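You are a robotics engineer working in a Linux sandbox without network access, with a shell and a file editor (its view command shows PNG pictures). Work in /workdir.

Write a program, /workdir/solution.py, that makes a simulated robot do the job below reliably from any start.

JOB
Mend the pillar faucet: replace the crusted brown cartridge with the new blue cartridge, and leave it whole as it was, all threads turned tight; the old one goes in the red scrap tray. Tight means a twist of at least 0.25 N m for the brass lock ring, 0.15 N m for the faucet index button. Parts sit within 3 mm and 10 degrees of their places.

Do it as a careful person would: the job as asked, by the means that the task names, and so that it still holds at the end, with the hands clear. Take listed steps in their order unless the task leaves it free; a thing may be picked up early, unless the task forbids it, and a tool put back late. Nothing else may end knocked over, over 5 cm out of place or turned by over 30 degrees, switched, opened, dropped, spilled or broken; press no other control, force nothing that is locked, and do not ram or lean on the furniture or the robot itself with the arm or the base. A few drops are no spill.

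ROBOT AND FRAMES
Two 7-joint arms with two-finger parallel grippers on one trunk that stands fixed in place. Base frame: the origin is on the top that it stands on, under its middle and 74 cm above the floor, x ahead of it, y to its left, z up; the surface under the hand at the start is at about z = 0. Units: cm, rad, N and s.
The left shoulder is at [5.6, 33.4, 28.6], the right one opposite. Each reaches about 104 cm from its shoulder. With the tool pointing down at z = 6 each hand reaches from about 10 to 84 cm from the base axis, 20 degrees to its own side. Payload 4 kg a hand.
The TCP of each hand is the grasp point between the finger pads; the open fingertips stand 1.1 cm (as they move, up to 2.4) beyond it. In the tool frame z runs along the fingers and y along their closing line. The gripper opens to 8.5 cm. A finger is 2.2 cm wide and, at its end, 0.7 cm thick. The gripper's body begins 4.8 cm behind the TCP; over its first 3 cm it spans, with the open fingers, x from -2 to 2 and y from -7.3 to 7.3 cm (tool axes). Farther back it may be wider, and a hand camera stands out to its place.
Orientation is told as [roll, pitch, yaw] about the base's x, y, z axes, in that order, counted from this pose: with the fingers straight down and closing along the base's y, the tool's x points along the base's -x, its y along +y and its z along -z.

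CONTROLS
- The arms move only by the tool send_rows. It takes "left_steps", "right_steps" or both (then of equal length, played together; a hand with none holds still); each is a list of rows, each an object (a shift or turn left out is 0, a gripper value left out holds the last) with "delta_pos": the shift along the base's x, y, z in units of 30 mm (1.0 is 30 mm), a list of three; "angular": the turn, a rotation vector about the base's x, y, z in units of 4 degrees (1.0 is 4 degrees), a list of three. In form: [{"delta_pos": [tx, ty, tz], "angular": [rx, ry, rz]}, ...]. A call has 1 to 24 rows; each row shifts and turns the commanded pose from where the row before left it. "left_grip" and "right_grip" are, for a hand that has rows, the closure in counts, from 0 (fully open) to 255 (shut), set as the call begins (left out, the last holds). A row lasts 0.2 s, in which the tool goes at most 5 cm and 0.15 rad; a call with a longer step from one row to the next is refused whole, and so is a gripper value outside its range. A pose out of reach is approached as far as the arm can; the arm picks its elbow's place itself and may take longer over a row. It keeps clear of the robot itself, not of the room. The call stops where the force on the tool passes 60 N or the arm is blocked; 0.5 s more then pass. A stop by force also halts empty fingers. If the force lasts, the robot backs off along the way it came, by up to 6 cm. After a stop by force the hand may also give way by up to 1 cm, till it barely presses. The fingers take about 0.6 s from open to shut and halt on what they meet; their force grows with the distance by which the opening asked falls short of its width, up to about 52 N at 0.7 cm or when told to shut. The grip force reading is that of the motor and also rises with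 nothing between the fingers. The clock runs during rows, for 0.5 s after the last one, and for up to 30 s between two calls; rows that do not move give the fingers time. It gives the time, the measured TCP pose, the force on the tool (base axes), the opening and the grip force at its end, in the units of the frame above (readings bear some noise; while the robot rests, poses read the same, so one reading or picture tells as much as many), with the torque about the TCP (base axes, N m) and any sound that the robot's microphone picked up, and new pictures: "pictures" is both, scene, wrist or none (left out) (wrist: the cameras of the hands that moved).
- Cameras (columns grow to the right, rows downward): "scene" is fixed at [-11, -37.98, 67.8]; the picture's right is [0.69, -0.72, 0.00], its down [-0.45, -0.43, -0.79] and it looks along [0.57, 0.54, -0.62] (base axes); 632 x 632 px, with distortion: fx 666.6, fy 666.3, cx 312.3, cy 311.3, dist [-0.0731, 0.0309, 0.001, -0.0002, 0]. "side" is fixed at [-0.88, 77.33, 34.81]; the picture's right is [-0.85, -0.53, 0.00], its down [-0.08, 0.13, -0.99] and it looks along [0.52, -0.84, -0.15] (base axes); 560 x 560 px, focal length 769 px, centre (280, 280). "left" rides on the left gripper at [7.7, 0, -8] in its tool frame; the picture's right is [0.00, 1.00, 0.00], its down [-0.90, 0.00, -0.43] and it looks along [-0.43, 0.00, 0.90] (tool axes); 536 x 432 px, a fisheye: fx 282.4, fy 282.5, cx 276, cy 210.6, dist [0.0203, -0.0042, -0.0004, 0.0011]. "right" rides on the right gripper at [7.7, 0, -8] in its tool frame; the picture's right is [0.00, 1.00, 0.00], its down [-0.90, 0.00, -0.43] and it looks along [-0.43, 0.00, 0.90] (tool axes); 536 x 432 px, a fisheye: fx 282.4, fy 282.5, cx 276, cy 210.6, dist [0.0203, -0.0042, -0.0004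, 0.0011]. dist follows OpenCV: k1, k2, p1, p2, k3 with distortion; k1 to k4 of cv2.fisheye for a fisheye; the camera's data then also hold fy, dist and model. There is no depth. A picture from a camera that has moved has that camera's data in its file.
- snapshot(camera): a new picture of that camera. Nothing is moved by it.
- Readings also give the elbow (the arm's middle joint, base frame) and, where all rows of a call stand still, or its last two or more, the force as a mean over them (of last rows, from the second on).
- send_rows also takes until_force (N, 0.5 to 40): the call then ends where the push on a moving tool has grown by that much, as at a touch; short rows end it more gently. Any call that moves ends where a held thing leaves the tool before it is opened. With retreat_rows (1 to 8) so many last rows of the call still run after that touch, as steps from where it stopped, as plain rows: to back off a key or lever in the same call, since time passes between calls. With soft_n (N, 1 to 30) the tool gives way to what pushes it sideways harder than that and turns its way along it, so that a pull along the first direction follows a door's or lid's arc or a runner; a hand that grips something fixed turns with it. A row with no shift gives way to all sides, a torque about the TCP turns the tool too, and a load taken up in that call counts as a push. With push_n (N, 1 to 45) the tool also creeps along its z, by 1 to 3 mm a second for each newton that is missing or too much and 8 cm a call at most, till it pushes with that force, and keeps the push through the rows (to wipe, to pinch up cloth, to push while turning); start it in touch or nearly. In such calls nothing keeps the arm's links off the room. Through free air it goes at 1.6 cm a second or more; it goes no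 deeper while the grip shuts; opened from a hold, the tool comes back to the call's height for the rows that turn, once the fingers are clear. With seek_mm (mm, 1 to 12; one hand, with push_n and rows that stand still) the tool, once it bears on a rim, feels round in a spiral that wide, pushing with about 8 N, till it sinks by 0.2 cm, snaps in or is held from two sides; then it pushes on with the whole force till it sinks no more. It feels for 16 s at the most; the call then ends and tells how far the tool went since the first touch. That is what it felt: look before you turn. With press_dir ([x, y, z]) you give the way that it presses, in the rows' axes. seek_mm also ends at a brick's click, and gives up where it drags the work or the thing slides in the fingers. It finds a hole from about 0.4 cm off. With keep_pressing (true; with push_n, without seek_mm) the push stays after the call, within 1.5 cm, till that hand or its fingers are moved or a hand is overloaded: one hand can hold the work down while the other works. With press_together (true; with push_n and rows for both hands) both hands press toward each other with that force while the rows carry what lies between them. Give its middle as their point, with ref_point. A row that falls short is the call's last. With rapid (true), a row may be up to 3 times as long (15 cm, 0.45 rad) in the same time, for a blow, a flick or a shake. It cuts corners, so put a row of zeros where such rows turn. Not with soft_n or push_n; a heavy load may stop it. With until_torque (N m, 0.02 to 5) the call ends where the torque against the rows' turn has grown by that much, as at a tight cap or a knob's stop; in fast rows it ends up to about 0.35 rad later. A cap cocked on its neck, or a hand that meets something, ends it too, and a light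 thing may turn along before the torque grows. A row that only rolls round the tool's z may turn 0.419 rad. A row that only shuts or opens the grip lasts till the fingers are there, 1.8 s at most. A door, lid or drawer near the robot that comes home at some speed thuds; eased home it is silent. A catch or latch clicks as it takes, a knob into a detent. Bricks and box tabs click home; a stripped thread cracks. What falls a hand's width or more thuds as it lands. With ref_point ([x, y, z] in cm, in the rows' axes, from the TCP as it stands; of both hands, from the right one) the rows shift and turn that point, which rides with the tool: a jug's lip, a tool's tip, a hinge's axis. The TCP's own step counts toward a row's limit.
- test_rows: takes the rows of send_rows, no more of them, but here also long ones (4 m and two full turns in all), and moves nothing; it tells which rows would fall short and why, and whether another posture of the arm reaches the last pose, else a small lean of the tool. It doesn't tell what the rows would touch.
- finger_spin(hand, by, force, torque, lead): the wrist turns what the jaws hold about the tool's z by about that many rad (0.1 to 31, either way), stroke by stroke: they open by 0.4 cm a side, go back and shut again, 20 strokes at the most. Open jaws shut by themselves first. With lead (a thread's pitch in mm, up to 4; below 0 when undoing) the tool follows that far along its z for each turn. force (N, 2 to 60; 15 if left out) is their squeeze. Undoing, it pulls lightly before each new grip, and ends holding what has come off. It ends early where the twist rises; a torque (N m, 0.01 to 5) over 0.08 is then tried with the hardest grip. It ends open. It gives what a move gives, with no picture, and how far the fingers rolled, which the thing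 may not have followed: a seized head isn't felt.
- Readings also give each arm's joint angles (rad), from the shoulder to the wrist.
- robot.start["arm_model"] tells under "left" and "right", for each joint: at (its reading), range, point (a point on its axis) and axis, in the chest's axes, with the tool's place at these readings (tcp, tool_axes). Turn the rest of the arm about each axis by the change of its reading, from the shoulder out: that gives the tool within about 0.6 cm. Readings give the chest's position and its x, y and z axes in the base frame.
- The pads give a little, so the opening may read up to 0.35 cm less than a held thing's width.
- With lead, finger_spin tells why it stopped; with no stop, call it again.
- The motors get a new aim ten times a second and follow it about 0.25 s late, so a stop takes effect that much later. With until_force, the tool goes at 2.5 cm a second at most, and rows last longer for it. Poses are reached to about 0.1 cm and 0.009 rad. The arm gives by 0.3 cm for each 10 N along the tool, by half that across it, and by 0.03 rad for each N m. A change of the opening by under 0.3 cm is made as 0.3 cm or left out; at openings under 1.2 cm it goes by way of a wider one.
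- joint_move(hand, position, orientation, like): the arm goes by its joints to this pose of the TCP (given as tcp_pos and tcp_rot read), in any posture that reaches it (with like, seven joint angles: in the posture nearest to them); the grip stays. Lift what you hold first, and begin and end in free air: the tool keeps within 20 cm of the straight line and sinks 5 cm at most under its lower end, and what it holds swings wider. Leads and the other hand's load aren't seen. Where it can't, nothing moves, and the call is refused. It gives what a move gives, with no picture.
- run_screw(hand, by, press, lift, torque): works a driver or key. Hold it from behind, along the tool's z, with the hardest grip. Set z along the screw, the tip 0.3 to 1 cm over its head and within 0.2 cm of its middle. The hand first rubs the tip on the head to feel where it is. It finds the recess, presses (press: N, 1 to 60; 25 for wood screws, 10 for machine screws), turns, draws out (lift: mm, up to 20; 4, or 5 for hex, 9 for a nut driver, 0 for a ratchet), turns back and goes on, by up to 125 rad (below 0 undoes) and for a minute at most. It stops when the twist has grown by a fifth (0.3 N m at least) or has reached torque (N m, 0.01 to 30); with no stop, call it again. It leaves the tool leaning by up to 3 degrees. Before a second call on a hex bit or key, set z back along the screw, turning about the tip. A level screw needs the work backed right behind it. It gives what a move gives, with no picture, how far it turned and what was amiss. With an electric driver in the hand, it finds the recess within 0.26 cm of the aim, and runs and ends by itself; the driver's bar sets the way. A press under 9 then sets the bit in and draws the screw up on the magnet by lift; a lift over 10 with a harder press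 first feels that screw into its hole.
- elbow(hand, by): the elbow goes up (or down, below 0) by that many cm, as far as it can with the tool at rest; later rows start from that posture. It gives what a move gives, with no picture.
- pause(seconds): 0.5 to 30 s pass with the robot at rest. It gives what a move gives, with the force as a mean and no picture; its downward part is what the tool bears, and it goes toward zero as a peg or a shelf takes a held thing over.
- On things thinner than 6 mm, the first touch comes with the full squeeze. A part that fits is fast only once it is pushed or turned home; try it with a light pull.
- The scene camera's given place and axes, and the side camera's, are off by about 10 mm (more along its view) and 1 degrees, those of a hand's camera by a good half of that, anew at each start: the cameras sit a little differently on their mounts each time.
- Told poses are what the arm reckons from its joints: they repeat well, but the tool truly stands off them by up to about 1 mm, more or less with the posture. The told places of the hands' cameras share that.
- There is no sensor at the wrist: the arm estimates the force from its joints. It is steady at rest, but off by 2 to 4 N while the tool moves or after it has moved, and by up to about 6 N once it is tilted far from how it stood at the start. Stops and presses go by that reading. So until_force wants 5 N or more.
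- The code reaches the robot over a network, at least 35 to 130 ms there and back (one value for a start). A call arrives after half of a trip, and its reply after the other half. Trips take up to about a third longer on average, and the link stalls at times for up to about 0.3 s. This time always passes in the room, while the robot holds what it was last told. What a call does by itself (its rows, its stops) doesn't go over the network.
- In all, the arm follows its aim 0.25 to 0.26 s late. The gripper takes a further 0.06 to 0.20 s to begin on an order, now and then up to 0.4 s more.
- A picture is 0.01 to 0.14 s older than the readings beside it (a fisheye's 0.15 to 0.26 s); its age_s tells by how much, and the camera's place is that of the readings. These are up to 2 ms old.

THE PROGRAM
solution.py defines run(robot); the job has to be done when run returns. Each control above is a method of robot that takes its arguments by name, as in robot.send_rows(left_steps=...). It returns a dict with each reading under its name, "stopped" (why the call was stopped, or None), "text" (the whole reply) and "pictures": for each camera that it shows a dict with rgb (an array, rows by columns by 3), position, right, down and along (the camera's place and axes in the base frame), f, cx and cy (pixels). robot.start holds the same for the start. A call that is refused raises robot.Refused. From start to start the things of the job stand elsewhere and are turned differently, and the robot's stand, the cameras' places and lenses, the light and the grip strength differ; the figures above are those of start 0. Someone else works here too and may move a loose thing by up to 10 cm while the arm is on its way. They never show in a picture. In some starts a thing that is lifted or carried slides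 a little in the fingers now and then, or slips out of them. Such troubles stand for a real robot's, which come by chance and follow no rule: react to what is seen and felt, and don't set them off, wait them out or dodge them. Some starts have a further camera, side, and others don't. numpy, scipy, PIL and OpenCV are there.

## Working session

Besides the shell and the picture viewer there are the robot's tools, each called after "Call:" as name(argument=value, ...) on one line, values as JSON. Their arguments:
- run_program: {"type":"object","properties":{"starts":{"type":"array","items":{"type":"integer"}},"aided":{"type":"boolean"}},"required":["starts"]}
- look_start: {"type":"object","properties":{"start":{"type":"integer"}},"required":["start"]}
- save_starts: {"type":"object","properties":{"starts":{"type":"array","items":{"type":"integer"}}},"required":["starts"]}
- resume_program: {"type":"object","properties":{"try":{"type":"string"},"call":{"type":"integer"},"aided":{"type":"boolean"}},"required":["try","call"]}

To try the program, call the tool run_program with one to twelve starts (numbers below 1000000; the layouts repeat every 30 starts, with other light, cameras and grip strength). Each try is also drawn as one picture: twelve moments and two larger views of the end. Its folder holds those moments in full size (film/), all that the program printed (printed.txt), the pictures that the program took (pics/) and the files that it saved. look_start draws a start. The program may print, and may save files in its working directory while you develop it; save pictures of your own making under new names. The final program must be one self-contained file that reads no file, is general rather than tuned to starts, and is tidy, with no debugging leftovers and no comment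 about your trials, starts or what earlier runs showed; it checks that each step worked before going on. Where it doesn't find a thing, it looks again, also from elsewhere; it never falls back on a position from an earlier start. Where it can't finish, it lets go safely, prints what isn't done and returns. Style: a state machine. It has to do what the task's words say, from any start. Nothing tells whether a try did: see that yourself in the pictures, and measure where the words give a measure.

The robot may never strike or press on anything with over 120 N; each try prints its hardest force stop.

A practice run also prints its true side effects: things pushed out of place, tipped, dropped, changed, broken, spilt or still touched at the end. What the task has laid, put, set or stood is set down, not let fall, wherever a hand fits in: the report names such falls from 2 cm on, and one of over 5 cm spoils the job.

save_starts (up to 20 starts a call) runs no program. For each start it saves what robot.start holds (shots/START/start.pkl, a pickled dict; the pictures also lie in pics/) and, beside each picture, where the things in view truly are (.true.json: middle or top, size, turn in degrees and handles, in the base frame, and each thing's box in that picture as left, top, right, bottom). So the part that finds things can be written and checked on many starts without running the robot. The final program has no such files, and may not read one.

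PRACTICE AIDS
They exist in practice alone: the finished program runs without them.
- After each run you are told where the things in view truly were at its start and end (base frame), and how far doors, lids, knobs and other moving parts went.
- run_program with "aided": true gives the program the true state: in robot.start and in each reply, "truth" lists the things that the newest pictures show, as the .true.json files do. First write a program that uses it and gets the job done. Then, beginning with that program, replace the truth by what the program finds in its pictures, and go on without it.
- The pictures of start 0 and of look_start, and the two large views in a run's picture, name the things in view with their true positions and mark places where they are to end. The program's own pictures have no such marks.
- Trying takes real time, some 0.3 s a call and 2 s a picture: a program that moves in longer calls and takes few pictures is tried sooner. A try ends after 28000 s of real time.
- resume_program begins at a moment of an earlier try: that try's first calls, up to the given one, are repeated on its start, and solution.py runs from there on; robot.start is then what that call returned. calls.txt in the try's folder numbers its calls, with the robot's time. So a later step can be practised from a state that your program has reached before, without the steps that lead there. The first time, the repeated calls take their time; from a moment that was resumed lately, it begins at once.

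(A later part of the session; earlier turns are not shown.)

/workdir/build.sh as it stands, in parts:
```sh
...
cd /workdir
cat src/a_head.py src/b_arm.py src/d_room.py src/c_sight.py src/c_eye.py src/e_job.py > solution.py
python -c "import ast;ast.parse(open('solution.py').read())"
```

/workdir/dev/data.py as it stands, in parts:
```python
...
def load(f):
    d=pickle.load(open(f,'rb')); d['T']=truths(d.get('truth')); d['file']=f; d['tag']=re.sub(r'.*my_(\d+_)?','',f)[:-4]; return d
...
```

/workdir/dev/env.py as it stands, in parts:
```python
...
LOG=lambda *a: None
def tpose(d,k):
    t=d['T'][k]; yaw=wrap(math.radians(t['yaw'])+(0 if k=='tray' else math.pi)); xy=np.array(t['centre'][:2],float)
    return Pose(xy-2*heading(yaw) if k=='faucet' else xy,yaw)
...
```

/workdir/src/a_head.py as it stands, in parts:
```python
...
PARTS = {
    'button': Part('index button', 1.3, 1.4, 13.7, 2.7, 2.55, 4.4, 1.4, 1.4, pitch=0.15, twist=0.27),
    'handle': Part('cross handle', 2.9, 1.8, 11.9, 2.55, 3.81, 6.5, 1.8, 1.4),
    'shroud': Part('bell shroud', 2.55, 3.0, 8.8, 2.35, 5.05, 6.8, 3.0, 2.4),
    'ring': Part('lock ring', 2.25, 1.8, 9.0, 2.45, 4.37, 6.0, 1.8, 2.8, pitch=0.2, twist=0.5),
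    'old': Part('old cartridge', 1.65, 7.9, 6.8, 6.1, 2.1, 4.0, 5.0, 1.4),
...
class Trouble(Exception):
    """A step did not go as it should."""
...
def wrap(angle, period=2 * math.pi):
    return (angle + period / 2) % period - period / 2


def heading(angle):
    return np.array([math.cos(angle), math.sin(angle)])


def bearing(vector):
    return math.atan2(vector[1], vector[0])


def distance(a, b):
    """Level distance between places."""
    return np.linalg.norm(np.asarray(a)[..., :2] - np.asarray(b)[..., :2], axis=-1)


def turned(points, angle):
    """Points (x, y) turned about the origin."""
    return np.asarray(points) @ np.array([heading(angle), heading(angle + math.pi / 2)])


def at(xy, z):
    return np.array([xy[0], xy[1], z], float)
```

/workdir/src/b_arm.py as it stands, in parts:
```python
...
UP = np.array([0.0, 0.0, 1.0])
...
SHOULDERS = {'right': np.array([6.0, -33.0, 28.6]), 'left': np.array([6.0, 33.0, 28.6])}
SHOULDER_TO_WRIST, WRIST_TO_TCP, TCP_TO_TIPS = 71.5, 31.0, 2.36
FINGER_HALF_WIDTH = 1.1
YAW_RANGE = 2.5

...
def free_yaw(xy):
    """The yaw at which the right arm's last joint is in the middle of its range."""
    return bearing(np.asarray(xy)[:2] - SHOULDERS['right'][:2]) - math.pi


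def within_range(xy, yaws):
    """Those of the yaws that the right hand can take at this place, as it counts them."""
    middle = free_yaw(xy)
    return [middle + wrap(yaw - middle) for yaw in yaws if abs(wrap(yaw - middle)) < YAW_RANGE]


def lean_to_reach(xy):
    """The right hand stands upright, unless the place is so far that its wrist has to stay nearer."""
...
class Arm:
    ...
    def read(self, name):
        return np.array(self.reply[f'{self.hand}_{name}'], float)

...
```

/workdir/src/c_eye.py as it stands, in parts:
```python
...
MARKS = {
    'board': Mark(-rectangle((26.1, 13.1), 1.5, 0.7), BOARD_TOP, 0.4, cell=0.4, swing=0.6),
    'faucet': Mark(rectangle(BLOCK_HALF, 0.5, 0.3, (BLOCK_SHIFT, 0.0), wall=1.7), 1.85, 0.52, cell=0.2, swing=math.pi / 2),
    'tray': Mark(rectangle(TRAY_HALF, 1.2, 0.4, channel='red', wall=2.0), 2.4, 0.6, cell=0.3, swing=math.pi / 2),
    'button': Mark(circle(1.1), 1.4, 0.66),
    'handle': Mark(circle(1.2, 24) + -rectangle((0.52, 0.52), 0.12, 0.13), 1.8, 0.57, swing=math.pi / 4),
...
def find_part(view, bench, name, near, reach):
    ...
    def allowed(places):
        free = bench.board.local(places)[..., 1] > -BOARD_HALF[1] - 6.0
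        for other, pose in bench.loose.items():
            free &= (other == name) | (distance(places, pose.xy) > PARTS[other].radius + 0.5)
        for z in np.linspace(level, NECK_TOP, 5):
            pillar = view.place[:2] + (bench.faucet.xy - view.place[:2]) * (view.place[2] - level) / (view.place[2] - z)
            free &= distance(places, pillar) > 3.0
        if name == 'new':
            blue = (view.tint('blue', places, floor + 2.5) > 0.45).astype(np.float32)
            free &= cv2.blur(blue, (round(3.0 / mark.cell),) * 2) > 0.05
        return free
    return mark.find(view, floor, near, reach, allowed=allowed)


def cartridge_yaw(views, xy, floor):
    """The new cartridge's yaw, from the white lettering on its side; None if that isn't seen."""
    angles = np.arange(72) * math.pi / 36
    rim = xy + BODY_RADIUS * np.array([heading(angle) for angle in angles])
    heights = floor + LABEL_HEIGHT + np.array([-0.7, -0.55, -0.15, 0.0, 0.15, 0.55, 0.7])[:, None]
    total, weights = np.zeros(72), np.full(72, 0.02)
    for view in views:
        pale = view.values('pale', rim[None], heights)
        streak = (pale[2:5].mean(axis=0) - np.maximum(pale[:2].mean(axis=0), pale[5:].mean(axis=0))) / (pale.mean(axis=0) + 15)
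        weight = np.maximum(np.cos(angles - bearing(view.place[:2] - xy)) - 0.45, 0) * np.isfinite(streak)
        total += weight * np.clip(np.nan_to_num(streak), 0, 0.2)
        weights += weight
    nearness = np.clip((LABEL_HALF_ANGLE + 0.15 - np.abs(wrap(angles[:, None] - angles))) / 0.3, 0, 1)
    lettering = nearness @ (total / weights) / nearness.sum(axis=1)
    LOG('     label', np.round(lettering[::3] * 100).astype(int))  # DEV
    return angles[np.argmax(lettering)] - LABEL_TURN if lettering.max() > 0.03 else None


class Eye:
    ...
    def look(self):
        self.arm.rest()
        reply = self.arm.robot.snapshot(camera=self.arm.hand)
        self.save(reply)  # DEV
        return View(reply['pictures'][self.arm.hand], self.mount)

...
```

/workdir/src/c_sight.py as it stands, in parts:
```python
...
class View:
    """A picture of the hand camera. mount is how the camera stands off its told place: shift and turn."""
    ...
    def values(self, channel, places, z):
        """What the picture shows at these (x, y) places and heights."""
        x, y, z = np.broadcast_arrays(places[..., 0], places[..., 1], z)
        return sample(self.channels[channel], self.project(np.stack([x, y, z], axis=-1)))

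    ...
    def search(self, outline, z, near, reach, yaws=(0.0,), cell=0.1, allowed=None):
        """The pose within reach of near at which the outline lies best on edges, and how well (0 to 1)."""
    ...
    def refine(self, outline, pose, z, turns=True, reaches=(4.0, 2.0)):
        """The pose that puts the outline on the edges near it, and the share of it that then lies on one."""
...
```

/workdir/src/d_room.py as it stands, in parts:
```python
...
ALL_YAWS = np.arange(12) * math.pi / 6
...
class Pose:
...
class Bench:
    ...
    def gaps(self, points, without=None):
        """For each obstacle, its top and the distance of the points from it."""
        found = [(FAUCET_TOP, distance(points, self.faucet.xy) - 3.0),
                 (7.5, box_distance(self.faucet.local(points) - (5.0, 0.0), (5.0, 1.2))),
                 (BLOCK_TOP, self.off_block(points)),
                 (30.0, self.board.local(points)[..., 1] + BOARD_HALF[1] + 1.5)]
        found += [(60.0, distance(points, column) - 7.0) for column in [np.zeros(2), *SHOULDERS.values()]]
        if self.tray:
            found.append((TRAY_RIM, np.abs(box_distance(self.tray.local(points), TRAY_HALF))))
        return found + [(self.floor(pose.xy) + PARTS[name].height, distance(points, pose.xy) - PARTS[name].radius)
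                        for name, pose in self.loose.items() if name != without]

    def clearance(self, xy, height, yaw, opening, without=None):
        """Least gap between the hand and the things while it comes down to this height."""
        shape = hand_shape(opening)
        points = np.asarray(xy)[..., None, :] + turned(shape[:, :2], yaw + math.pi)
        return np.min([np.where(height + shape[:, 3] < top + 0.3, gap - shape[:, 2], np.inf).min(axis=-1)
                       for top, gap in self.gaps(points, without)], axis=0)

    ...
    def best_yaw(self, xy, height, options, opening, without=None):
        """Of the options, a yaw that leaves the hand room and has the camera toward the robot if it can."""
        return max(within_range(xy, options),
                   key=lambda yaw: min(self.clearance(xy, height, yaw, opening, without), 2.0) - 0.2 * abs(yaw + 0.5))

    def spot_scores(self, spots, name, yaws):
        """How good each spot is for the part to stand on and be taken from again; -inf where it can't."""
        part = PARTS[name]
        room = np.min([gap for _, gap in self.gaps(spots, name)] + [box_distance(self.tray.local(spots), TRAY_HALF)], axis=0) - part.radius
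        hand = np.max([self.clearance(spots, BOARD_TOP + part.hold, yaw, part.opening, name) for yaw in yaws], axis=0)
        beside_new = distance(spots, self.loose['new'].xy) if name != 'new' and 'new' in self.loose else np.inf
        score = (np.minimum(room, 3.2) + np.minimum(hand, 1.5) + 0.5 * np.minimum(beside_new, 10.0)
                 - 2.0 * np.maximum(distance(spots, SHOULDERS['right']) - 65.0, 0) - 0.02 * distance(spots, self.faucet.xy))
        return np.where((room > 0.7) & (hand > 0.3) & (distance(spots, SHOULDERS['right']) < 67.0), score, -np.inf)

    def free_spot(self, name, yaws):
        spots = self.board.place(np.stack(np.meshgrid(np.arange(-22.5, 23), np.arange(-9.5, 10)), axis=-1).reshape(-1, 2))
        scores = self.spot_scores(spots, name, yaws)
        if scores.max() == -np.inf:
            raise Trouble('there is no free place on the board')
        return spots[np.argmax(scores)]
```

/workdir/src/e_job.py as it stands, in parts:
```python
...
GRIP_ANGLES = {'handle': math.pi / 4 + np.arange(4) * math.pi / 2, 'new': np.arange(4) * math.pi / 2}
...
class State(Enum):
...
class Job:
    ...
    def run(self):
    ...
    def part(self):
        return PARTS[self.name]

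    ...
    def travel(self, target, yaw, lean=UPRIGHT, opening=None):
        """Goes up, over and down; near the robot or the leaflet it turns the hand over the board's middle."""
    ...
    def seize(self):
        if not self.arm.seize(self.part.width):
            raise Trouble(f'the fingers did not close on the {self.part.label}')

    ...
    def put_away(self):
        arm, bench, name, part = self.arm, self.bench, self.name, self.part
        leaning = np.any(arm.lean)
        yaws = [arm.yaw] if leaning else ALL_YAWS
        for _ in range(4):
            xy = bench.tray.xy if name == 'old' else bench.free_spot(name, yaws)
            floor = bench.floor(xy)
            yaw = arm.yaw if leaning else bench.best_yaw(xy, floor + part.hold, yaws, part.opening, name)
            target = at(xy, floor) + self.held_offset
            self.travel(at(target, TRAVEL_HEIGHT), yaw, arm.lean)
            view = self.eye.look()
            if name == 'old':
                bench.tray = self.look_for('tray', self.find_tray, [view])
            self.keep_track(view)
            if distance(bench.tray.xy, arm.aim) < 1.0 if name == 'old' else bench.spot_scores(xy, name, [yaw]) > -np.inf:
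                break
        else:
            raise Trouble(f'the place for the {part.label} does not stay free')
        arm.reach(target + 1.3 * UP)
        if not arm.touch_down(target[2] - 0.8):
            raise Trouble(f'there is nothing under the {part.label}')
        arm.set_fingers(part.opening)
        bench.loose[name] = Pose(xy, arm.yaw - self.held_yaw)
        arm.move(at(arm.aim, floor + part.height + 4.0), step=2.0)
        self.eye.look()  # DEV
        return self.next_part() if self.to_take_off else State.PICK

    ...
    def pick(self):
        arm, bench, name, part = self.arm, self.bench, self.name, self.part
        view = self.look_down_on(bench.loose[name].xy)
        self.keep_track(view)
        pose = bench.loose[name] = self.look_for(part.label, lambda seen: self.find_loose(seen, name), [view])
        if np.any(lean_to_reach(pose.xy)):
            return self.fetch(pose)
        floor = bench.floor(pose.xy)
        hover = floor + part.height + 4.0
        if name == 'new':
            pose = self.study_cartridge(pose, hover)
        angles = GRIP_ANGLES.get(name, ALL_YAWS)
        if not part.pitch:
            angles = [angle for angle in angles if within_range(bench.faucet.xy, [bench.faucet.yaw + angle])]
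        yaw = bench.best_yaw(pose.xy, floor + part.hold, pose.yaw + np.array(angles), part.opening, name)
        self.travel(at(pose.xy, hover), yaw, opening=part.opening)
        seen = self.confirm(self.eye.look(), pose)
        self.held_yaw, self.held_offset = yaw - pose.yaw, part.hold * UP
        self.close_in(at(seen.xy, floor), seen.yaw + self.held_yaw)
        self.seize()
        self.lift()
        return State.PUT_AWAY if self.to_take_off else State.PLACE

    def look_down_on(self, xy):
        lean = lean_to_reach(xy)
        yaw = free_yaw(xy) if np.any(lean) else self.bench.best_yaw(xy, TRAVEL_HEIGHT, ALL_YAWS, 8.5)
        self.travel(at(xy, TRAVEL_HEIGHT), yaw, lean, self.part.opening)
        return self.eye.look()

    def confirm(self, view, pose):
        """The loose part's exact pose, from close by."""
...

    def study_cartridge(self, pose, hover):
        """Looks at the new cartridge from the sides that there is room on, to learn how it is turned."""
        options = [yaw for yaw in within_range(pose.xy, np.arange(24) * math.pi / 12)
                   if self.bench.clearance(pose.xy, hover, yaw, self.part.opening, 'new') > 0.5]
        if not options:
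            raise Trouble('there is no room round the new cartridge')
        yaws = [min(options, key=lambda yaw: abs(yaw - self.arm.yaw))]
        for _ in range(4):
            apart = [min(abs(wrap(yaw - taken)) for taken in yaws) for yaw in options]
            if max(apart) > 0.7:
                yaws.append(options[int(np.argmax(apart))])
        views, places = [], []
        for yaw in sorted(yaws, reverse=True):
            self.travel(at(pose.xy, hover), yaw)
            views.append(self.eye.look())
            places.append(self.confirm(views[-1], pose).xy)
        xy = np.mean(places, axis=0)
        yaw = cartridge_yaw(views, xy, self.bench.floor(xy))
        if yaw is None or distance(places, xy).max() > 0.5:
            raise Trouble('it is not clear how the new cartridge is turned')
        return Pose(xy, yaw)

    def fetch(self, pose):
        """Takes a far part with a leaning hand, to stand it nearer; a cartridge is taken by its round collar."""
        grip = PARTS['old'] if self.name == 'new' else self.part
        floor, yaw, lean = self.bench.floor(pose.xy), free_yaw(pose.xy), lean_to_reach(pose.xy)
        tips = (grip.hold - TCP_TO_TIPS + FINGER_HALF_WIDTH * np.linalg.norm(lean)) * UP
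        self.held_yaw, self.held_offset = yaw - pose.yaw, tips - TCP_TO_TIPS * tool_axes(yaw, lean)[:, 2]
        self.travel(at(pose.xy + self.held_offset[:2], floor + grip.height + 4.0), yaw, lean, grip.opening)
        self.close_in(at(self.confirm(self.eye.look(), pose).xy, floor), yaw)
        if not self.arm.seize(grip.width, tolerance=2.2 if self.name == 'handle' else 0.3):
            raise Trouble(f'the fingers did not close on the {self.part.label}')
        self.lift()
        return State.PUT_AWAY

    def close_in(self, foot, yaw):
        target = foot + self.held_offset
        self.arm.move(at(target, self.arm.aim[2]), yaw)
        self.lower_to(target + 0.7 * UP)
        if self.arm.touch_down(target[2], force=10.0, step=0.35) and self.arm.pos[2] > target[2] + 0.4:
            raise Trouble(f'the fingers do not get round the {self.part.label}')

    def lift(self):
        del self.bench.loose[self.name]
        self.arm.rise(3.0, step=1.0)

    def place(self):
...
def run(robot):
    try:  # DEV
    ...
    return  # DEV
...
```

Call:
run_program(starts=[11])

```text
start 11: the program ran to its end; ended at 109 s after 142 calls; force stops 0; side effects: none; picture: runs/022_start11/film.png
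truly, at the start (base frame, cm): pillar faucet on its stone block middle [31.1, 13.2, 5.4], turned -94.0 degrees; new blue cartridge middle [23.6, 37.1, 4.8], turned -125.0 degrees; cross handle middle [30.9, 11.2, 12.8], turned -94.0 degrees; faucet bell shroud middle [30.9, 11.2, 10.3], turned -94.0 degrees; faucet index button middle [30.9, 11.2, 14.4], turned -94.0 degrees; red scrap tray top [23.9, -3.4, 1.2], turned -94.0 degrees; faucet leaflet middle [56.0, 12.2, 13.3], turned -88.0 degrees; red scrap tray middle [23.9, -3.4, 2.0], turned -94.0 degrees; grey work board middle [28.5, 13.3, 0.4], turned -94.0 degrees; left sliding door middle [75.0, 17.0, 29.5], slid to 51.9 (shut 0.0, open 51.9)
truly, at the end (base frame, cm): pillar faucet on its stone block middle [31.1, 13.2, 5.4], turned -94.0 degrees; new blue cartridge middle [23.6, 37.1, 4.8], turned -125.0 degrees; cross handle middle [30.9, 11.2, 12.8], turned -94.0 degrees; faucet bell shroud middle [30.9, 11.2, 10.3], turned -94.0 degrees; faucet index button middle [30.9, 11.2, 14.4], turned -94.0 degrees; red scrap tray top [23.9, -3.4, 1.2], turned -94.0 degrees; red scrap tray middle [23.9, -3.4, 2.0], turned -94.0 degrees; grey work board middle [28.5, 13.3, 0.4], turned -94.0 degrees
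truly, parts that move: left sliding door slides from 0 (shut) to 519 (open) mm: 519 at the start, 519 to 519 on the way, 519 at the end
L -0.25 -0.0 [17.5, 15.5, 15.5, 15.5]
L -0.25 -0.7 [15.0, 16.0, 13.5, 13.5]
L -0.25 -1.57 [15.0, 13.0, 13.0, 13.0]
L -0.6 -0.0 [17.0, 15.0, 15.5, 15.5]
L -0.6 -0.7 [14.5, 16.0, 14.0, 13.5]
L -0.6 -1.57 [14.5, 13.0, 13.0, 13.0]
L -1.0 -0.0 [16.0, 14.5, 15.0, 15.0]
L -1.0 -0.7 [14.0, 15.0, 13.0, 13.5]
L -1.0 -1.57 [14.0, 13.0, 13.0, 13.0]
C 0.0 0.0 [None, None, None, None]
C 0.0 0.2 [None, None, None, None]
C 0.0 -4.21 [None, None, None, None]
C 0.7 0.0 [None, None, None, 10.5]
C 0.7 0.0 ['x', 'x', 'x', 'x']
C 0.7 -4.71 [None, None, None, 10.5]
R 0.7 -4.71 ['x', 'x', 'x', 'x']
R 0.7 -5.58 [11.0, 18.5, 21.0, 22.0]
R 0.7 -4.71 [12.5, 17.5, 20.5, 22.0]
```

```bash
cd /workdir && python - <<'E'
import json,glob,numpy as np
rows=[]
for s in range(30):
    T={}
    for f in glob.glob(f'shots/{s}/pics/*.true.json')+glob.glob(f'shots/{s}/*.true.json'):
        j=json.load(open(f)); j=j if isinstance(j,list) else j.get('things',j)
        for t in j:
            if 'centre' in t: T[t['name']]=t
    g=lambda n: np.array(T[n]['centre'][:2]) if n in T else np.full(2,np.nan)
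    n,t,f=g('new blue cartridge'),g('red scrap tray'),g('pillar faucet on its stone block')
    L,R=np.array([5.6,33.4]),np.array([5.6,-33.4])
    rows.append(f"{s}: nL{np.linalg.norm(n-L):.0f} nR{np.linalg.norm(n-R):.0f} n0 {np.linalg.norm(n):.0f} tR{np.linalg.norm(t-R):.0f} f0 {np.linalg.norm(f):.0f}")
print(' | '.join(rows))
E
grep -v '^\[' runs/022_start11/my_log.txt | cut -c1-330 | sed -n '1,2p'; echo ...; grep -v '^\[' runs/022_start11/my_log.txt | cut -c1-260 | tail -8;  grep -v '^\[' runs/022_start11/my_log.txt | grep -v 'short' | sort | uniq -c | cut -c1-200
```

```text
0: nL36 nR43 n0 27 tR35 f0 39 | 1: nL17 nR67 n0 38 tR37 f0 29 | 2: nL21 nR66 n0 39 tR33 f0 34 | 3: nL19 nR63 n0 36 tR35 f0 35 | 4: nL17 nR58 n0 30 tR32 f0 31 | 5: nL21 nR62 n0 35 tR33 f0 33 | 6: nL18 nR66 n0 38 tR36 f0 34 | 7: nL31 nR41 n0 20 tR29 f0 30 | 8: nL15 nR57 n0 28 tR37 f0 35 | 9: nL19 nR63 n0 36 tR36 f0 33 | 10: nL30 nR43 n0 22 tR36 f0 38 | 11: nL18 nR73 n0 44 tR35 f0 34 | 12: nL24 nR53 n0 28 tR32 f0 31 | 13: nL24 nR47 n0 21 tR22 f0 19 | 14: nL27 nR53 n0 30 tR26 f0 35 | 15: nL24 nR48 n0 22 tR22 f0 21 | 16: nL18 nR67 n0 39 tR38 f0 32 | 17: nL23 nR59 n0 34 tR30 f0 35 | 18: nL21 nR68 n0 41 tR34 f0 32 | 19: nL26 nR69 n0 43 tR31 f0 25 | 20: nL26 nR45 n0 19 tR32 f0 30 | 21: nL17 nR54 n0 25 tR32 f0 29 | 22: nL25 nR55 n0 31 tR24 f0 26 | 23: nL19 nR58 n0 31 tR34 f0 33 | 24: nL24 nR50 n0 25 tR34 f0 33 | 25: nL19 nR58 n0 31 tR34 f0 33 | 26: nL23 nR47 n0 20 tR31 f0 31 | 27: nL22 nR59 n0 33 tR31 f0 28 | 28: nL22 nR55 n0 30 tR32 f0 36 | 29: nL17 nR65 n0 37 tR36 f0 38
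right hand would fall short: row 10, 11, 12, 13, 14, 15, 16, 17, 18, 19, 20, 21, 22, 23, 24 (row 10: the arm would meet the other arm; short by 0.4 cm and 0.0 rad; no clear posture reaches the last pose from here)
right hand would fall short: row 14, 15, 16, 17, 18, 19, 20, 21, 22, 23, 24 (row 14: the arm would meet the other arm; short by 0.4 cm and 0.0 rad; no clear posture reaches the last pose from here)
...
right hand would fall short: row 23, 24 (row 23: the arm would meet the robot's body; short by 0.5 cm and 0.0 rad; no clear posture reaches the last pose from here; it does with the tool turned by [-0.157, 0.209, 0.0] rad about the base axes)
right hand would fall short: row 8, 9, 10, 11, 12, 13, 14, 15, 16, 17, 18, 19, 20, 21, 22, 23, 24 (row 8: joint 4 at its end (1 is at the shoulder); short by 0.3 cm and 0.0 rad; no clear posture reaches the last pose from here; it does with the tool turned by 
right hand would fall short: row 3, 4, 5, 6, 7, 8, 9, 10, 11, 12, 13, 14, 15, 16, 17, 18, 19, 20, 21, 22, 23, 24 (row 3: joint 4 at its end (1 is at the shoulder); short by 0.4 cm and 0.0 rad; no clear posture reaches the last pose from here; it does with the 
right hand would fall short: row 1, 2, 3, 4, 5, 6, 7, 8, 9, 10, 11, 12, 13, 14, 15, 16, 17, 18, 19, 20, 21, 22, 23, 24 (row 1: joint 4, 7 at its end (1 is at the shoulder); short by 4.2 cm and 0.0 rad; no clear posture reaches the last pose from here; it does 
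right hand would fall short: row 20, 21, 22, 23, 24 (row 20: the arm would meet the robot's body; short by 0.5 cm and 0.0 rad; no clear posture reaches the last pose from here)
right hand would fall short: row 10, 11, 12, 13, 14, 15, 16, 17, 18, 19, 20, 21, 22, 23, 24 (row 10: joint 4 at its end (1 is at the shoulder); short by 0.7 cm and 0.0 rad; no clear posture reaches the last pose from here)
right hand would fall short: row 4, 5, 6, 7, 8, 9, 10, 11, 12, 13, 14, 15, 16, 17, 18, 19, 20, 21, 22, 23, 24 (row 4: joint 4 at its end (1 is at the shoulder); short by 0.7 cm and 0.0 rad; no clear posture reaches the last pose from here)
right hand would fall short: row 1, 2, 3, 4, 5, 6, 7, 8, 9, 10, 11, 12, 13, 14, 15, 16, 17, 18, 19, 20, 21, 22, 23, 24 (row 1: joint 4 at its end (1 is at the shoulder); short by 4.7 cm and 0.0 rad; no clear posture reaches the last pose from here)
     18 every row is in reach
```

```bash
cd /workdir && python - <<'E'
p='src/d_room.py'; s=open(p).read()
s=s.replace('''        found += [(60.0, distance(points, column) - 7.0) for column in [np.zeros(2), *SHOULDERS.values()]]
''','''        found += [(60.0, distance(points, (0.0, 0.0)) - 7.0)] + [(60.0, distance(points, place) - 8.0) for place in SHOULDERS.values()]
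''')
old=s[s.index("        beside_new = distance"):s.index("    def free_spot")]
new='''        if name == 'new':
            room_to_look = np.minimum(distance(spots, SHOULDERS['left']), 22.0)
        else:
            room_to_look = np.minimum(distance(spots, self.loose['new'].xy), 10.0) if 'new' in self.loose else 0.0
        reach = distance(spots, SHOULDERS['right'])
        score = (np.minimum(room, 3.2) + np.minimum(hand, 1.5) + 0.5 * room_to_look
                 - 2.0 * np.maximum(reach - 65.0, 0) - 0.02 * distance(spots, self.faucet.xy))
        return np.where((room > 0.7) & (hand > 0.3) & (reach > LEAST_REACH) & (reach < 67.0), score, -np.inf)

    def tray_spot(self):
        """The tray's middle, or a little beyond it where the arm would have to fold too far."""
        outward = self.tray.xy - SHOULDERS['right'][:2]
        return self.tray.xy + np.clip(LEAST_REACH - np.linalg.norm(outward), 0.0, 2.0) * heading(bearing(outward))

'''
s=s.replace(old,new)
open(p,'w').write(s)
p='src/b_arm.py'; s=open(p).read()
s=s.replace("FINGER_HALF_WIDTH = 1.1\n","LEAST_REACH = 27.0\nFINGER_HALF_WIDTH = 1.1\n")
open(p,'w').write(s)

p='src/c_eye.py'; s=open(p).read()
s=s.replace('''def cartridge_yaw(views''','''def cross_bearings(views, places):
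    """Where the lines of sight to the places meet. Along such a line a collar's foot may pass for its top."""
    along = np.array([heading(bearing(place - view.place[:2])) for view, place in zip(views, places)])
    lines = np.vstack([turned(along, math.pi / 2), 0.15 * along])
    wanted = np.sum(lines * np.vstack([places, places]), axis=1)
    xy = np.linalg.lstsq(lines, wanted, rcond=None)[0]
    LOG('     cross', np.round(xy, 2), np.round(lines @ xy - wanted, 2))  # DEV
    if np.abs(lines @ xy - wanted).max() > 0.35:
        raise Trouble('the views of the new cartridge do not agree')
    return xy


def cartridge_yaw(views''')
open(p,'w').write(s)

p='src/e_job.py'; s=open(p).read()
s=s.replace("xy = bench.tray.xy if name == 'old' else","xy = bench.tray_spot() if name == 'old' else")
s=s.replace("if distance(bench.tray.xy, arm.aim) < 1.0 if name == 'old' else bench.spot_scores(xy, name, [yaw]) > -np.inf:",
            "if (distance(bench.tray_spot(), arm.aim) < 1.0) if name == 'old' else (bench.spot_scores(xy, name, [yaw]) > -np.inf):")
old=s[s.index("        if np.any(lean_to_reach(pose.xy)):\n            return self.fetch(pose)"):s.index("    def look_down_on")]
new='''        if np.any(lean_to_reach(pose.xy)):
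            return self.fetch(pose)
        floor = bench.floor(pose.xy)
        hover = floor + part.height + 4.0
        if name == 'new':
            pose = self.study_cartridge(pose, hover)
            if pose is None:
                return self.fetch(bench.loose[name])
        angles = GRIP_ANGLES.get(name, ALL_YAWS)
        if not part.pitch:
            angles = [angle for angle in angles if within_range(bench.faucet.xy, [bench.faucet.yaw + angle])]
        yaw = bench.best_yaw(pose.xy, floor + part.hold, pose.yaw + np.array(angles), part.opening, name)
        if name == 'new' and bench.clearance(pose.xy, floor + part.hold, yaw, part.opening, name) < 0.3:
            return self.fetch(pose)
        self.travel(at(pose.xy, hover), yaw, opening=part.opening)
        seen = self.confirm(self.eye.look(), pose)
        self.held_yaw, self.held_offset = yaw - pose.yaw, part.hold * UP
        self.close_in(at((pose if name == 'new' else seen).xy, floor), seen.yaw + self.held_yaw)
        self.seize()
        self.lift()
        return State.PUT_AWAY if self.to_take_off else State.PLACE

'''
s=s.replace(old,new)
old=s[s.index("    def study_cartridge"):s.index("        tips = (grip.hold")]
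new='''    def study_cartridge(self, pose, hover):
        """The new cartridge's place and turn, from the sides that there is room on; None if they don't tell."""
        options = [yaw for yaw in within_range(pose.xy, np.arange(24) * math.pi / 12)
                   if self.bench.clearance(pose.xy, hover, yaw, self.part.opening, 'new') > 0.5]
        if len(options) < 5:
            return None
        yaws = [min(options, key=lambda yaw: abs(yaw - self.arm.yaw))]
        for _ in range(4):
            apart = [min(abs(wrap(yaw - taken)) for taken in yaws) for yaw in options]
            if max(apart) > 0.7:
                yaws.append(options[int(np.argmax(apart))])
        views, places = [], []
        for yaw in sorted(yaws, reverse=True):
            self.travel(at(pose.xy, hover), yaw)
            views.append(self.eye.look())
            places.append(self.confirm(views[-1], pose).xy)
        pose = self.bench.loose['new'] = Pose(cross_bearings(views, places))
        yaw = cartridge_yaw(views, pose.xy, self.bench.floor(pose.xy))
        return None if yaw is None else Pose(pose.xy, yaw)

    def fetch(self, pose):
        """Takes a part from a far or narrow place, to stand it in a better one; a cartridge by its round collar."""
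        grip = PARTS['old'] if self.name == 'new' else self.part
        floor, lean = self.bench.floor(pose.xy), lean_to_reach(pose.xy)
        yaw = free_yaw(pose.xy) if np.any(lean) else self.bench.best_yaw(pose.xy, floor + grip.hold, ALL_YAWS, grip.opening, self.name)
'''
s=s.replace(old,new)
open(p,'w').write(s)
E
./build.sh; cat > dev/t11.py <<'E'
from env import *
for r in sorted(glob.glob('runs/021_*')):
    ds=[d for d in run(r,'*_pick_new') if d['tcp'][2]<14][:5]
    if len(ds)<4: continue
    for h in (5.0,4.75):
        vs=[View(d,d['mount']) for d in ds]; t=tpose(ds[0],'new'); m=MARKS['new']
        ps=[v.refine(m.outline,v.search(m.outline,0.8+h,t.xy,1.5)[0],0.8+h,False)[0].xy for v in vs]
        print(r,h,np.round(cross_bearings(vs,ps)-t.xy,2),[round(float((p-t.xy)@heading(bearing(v.place[:2]-t.xy))),2) for p,v in zip(ps,vs)])
E
python dev/t11.py
```

```text
runs/021_start22 5.0 [-0.06 -0.03] [0.13, 0.12, 0.01, 0.0, -0.02]
runs/021_start22 4.75 [-0.06 -0.03] [-0.0, -0.01, -0.12, -0.13, -0.14]
runs/021_start3 5.0 [-0.06  0.05] [0.72, 0.12, 0.12, 0.07, 0.01]
runs/021_start3 4.75 [-0.06  0.04] [0.6, -0.01, -0.01, -0.07, -0.13]
runs/021_start8 5.0 [ 0.   -0.02] [0.49, 0.05, 0.07, 0.08, 0.12]
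runs/021_start8 4.75 [ 0.   -0.02] [0.44, -0.06, -0.04, -0.04, 0.0]
```

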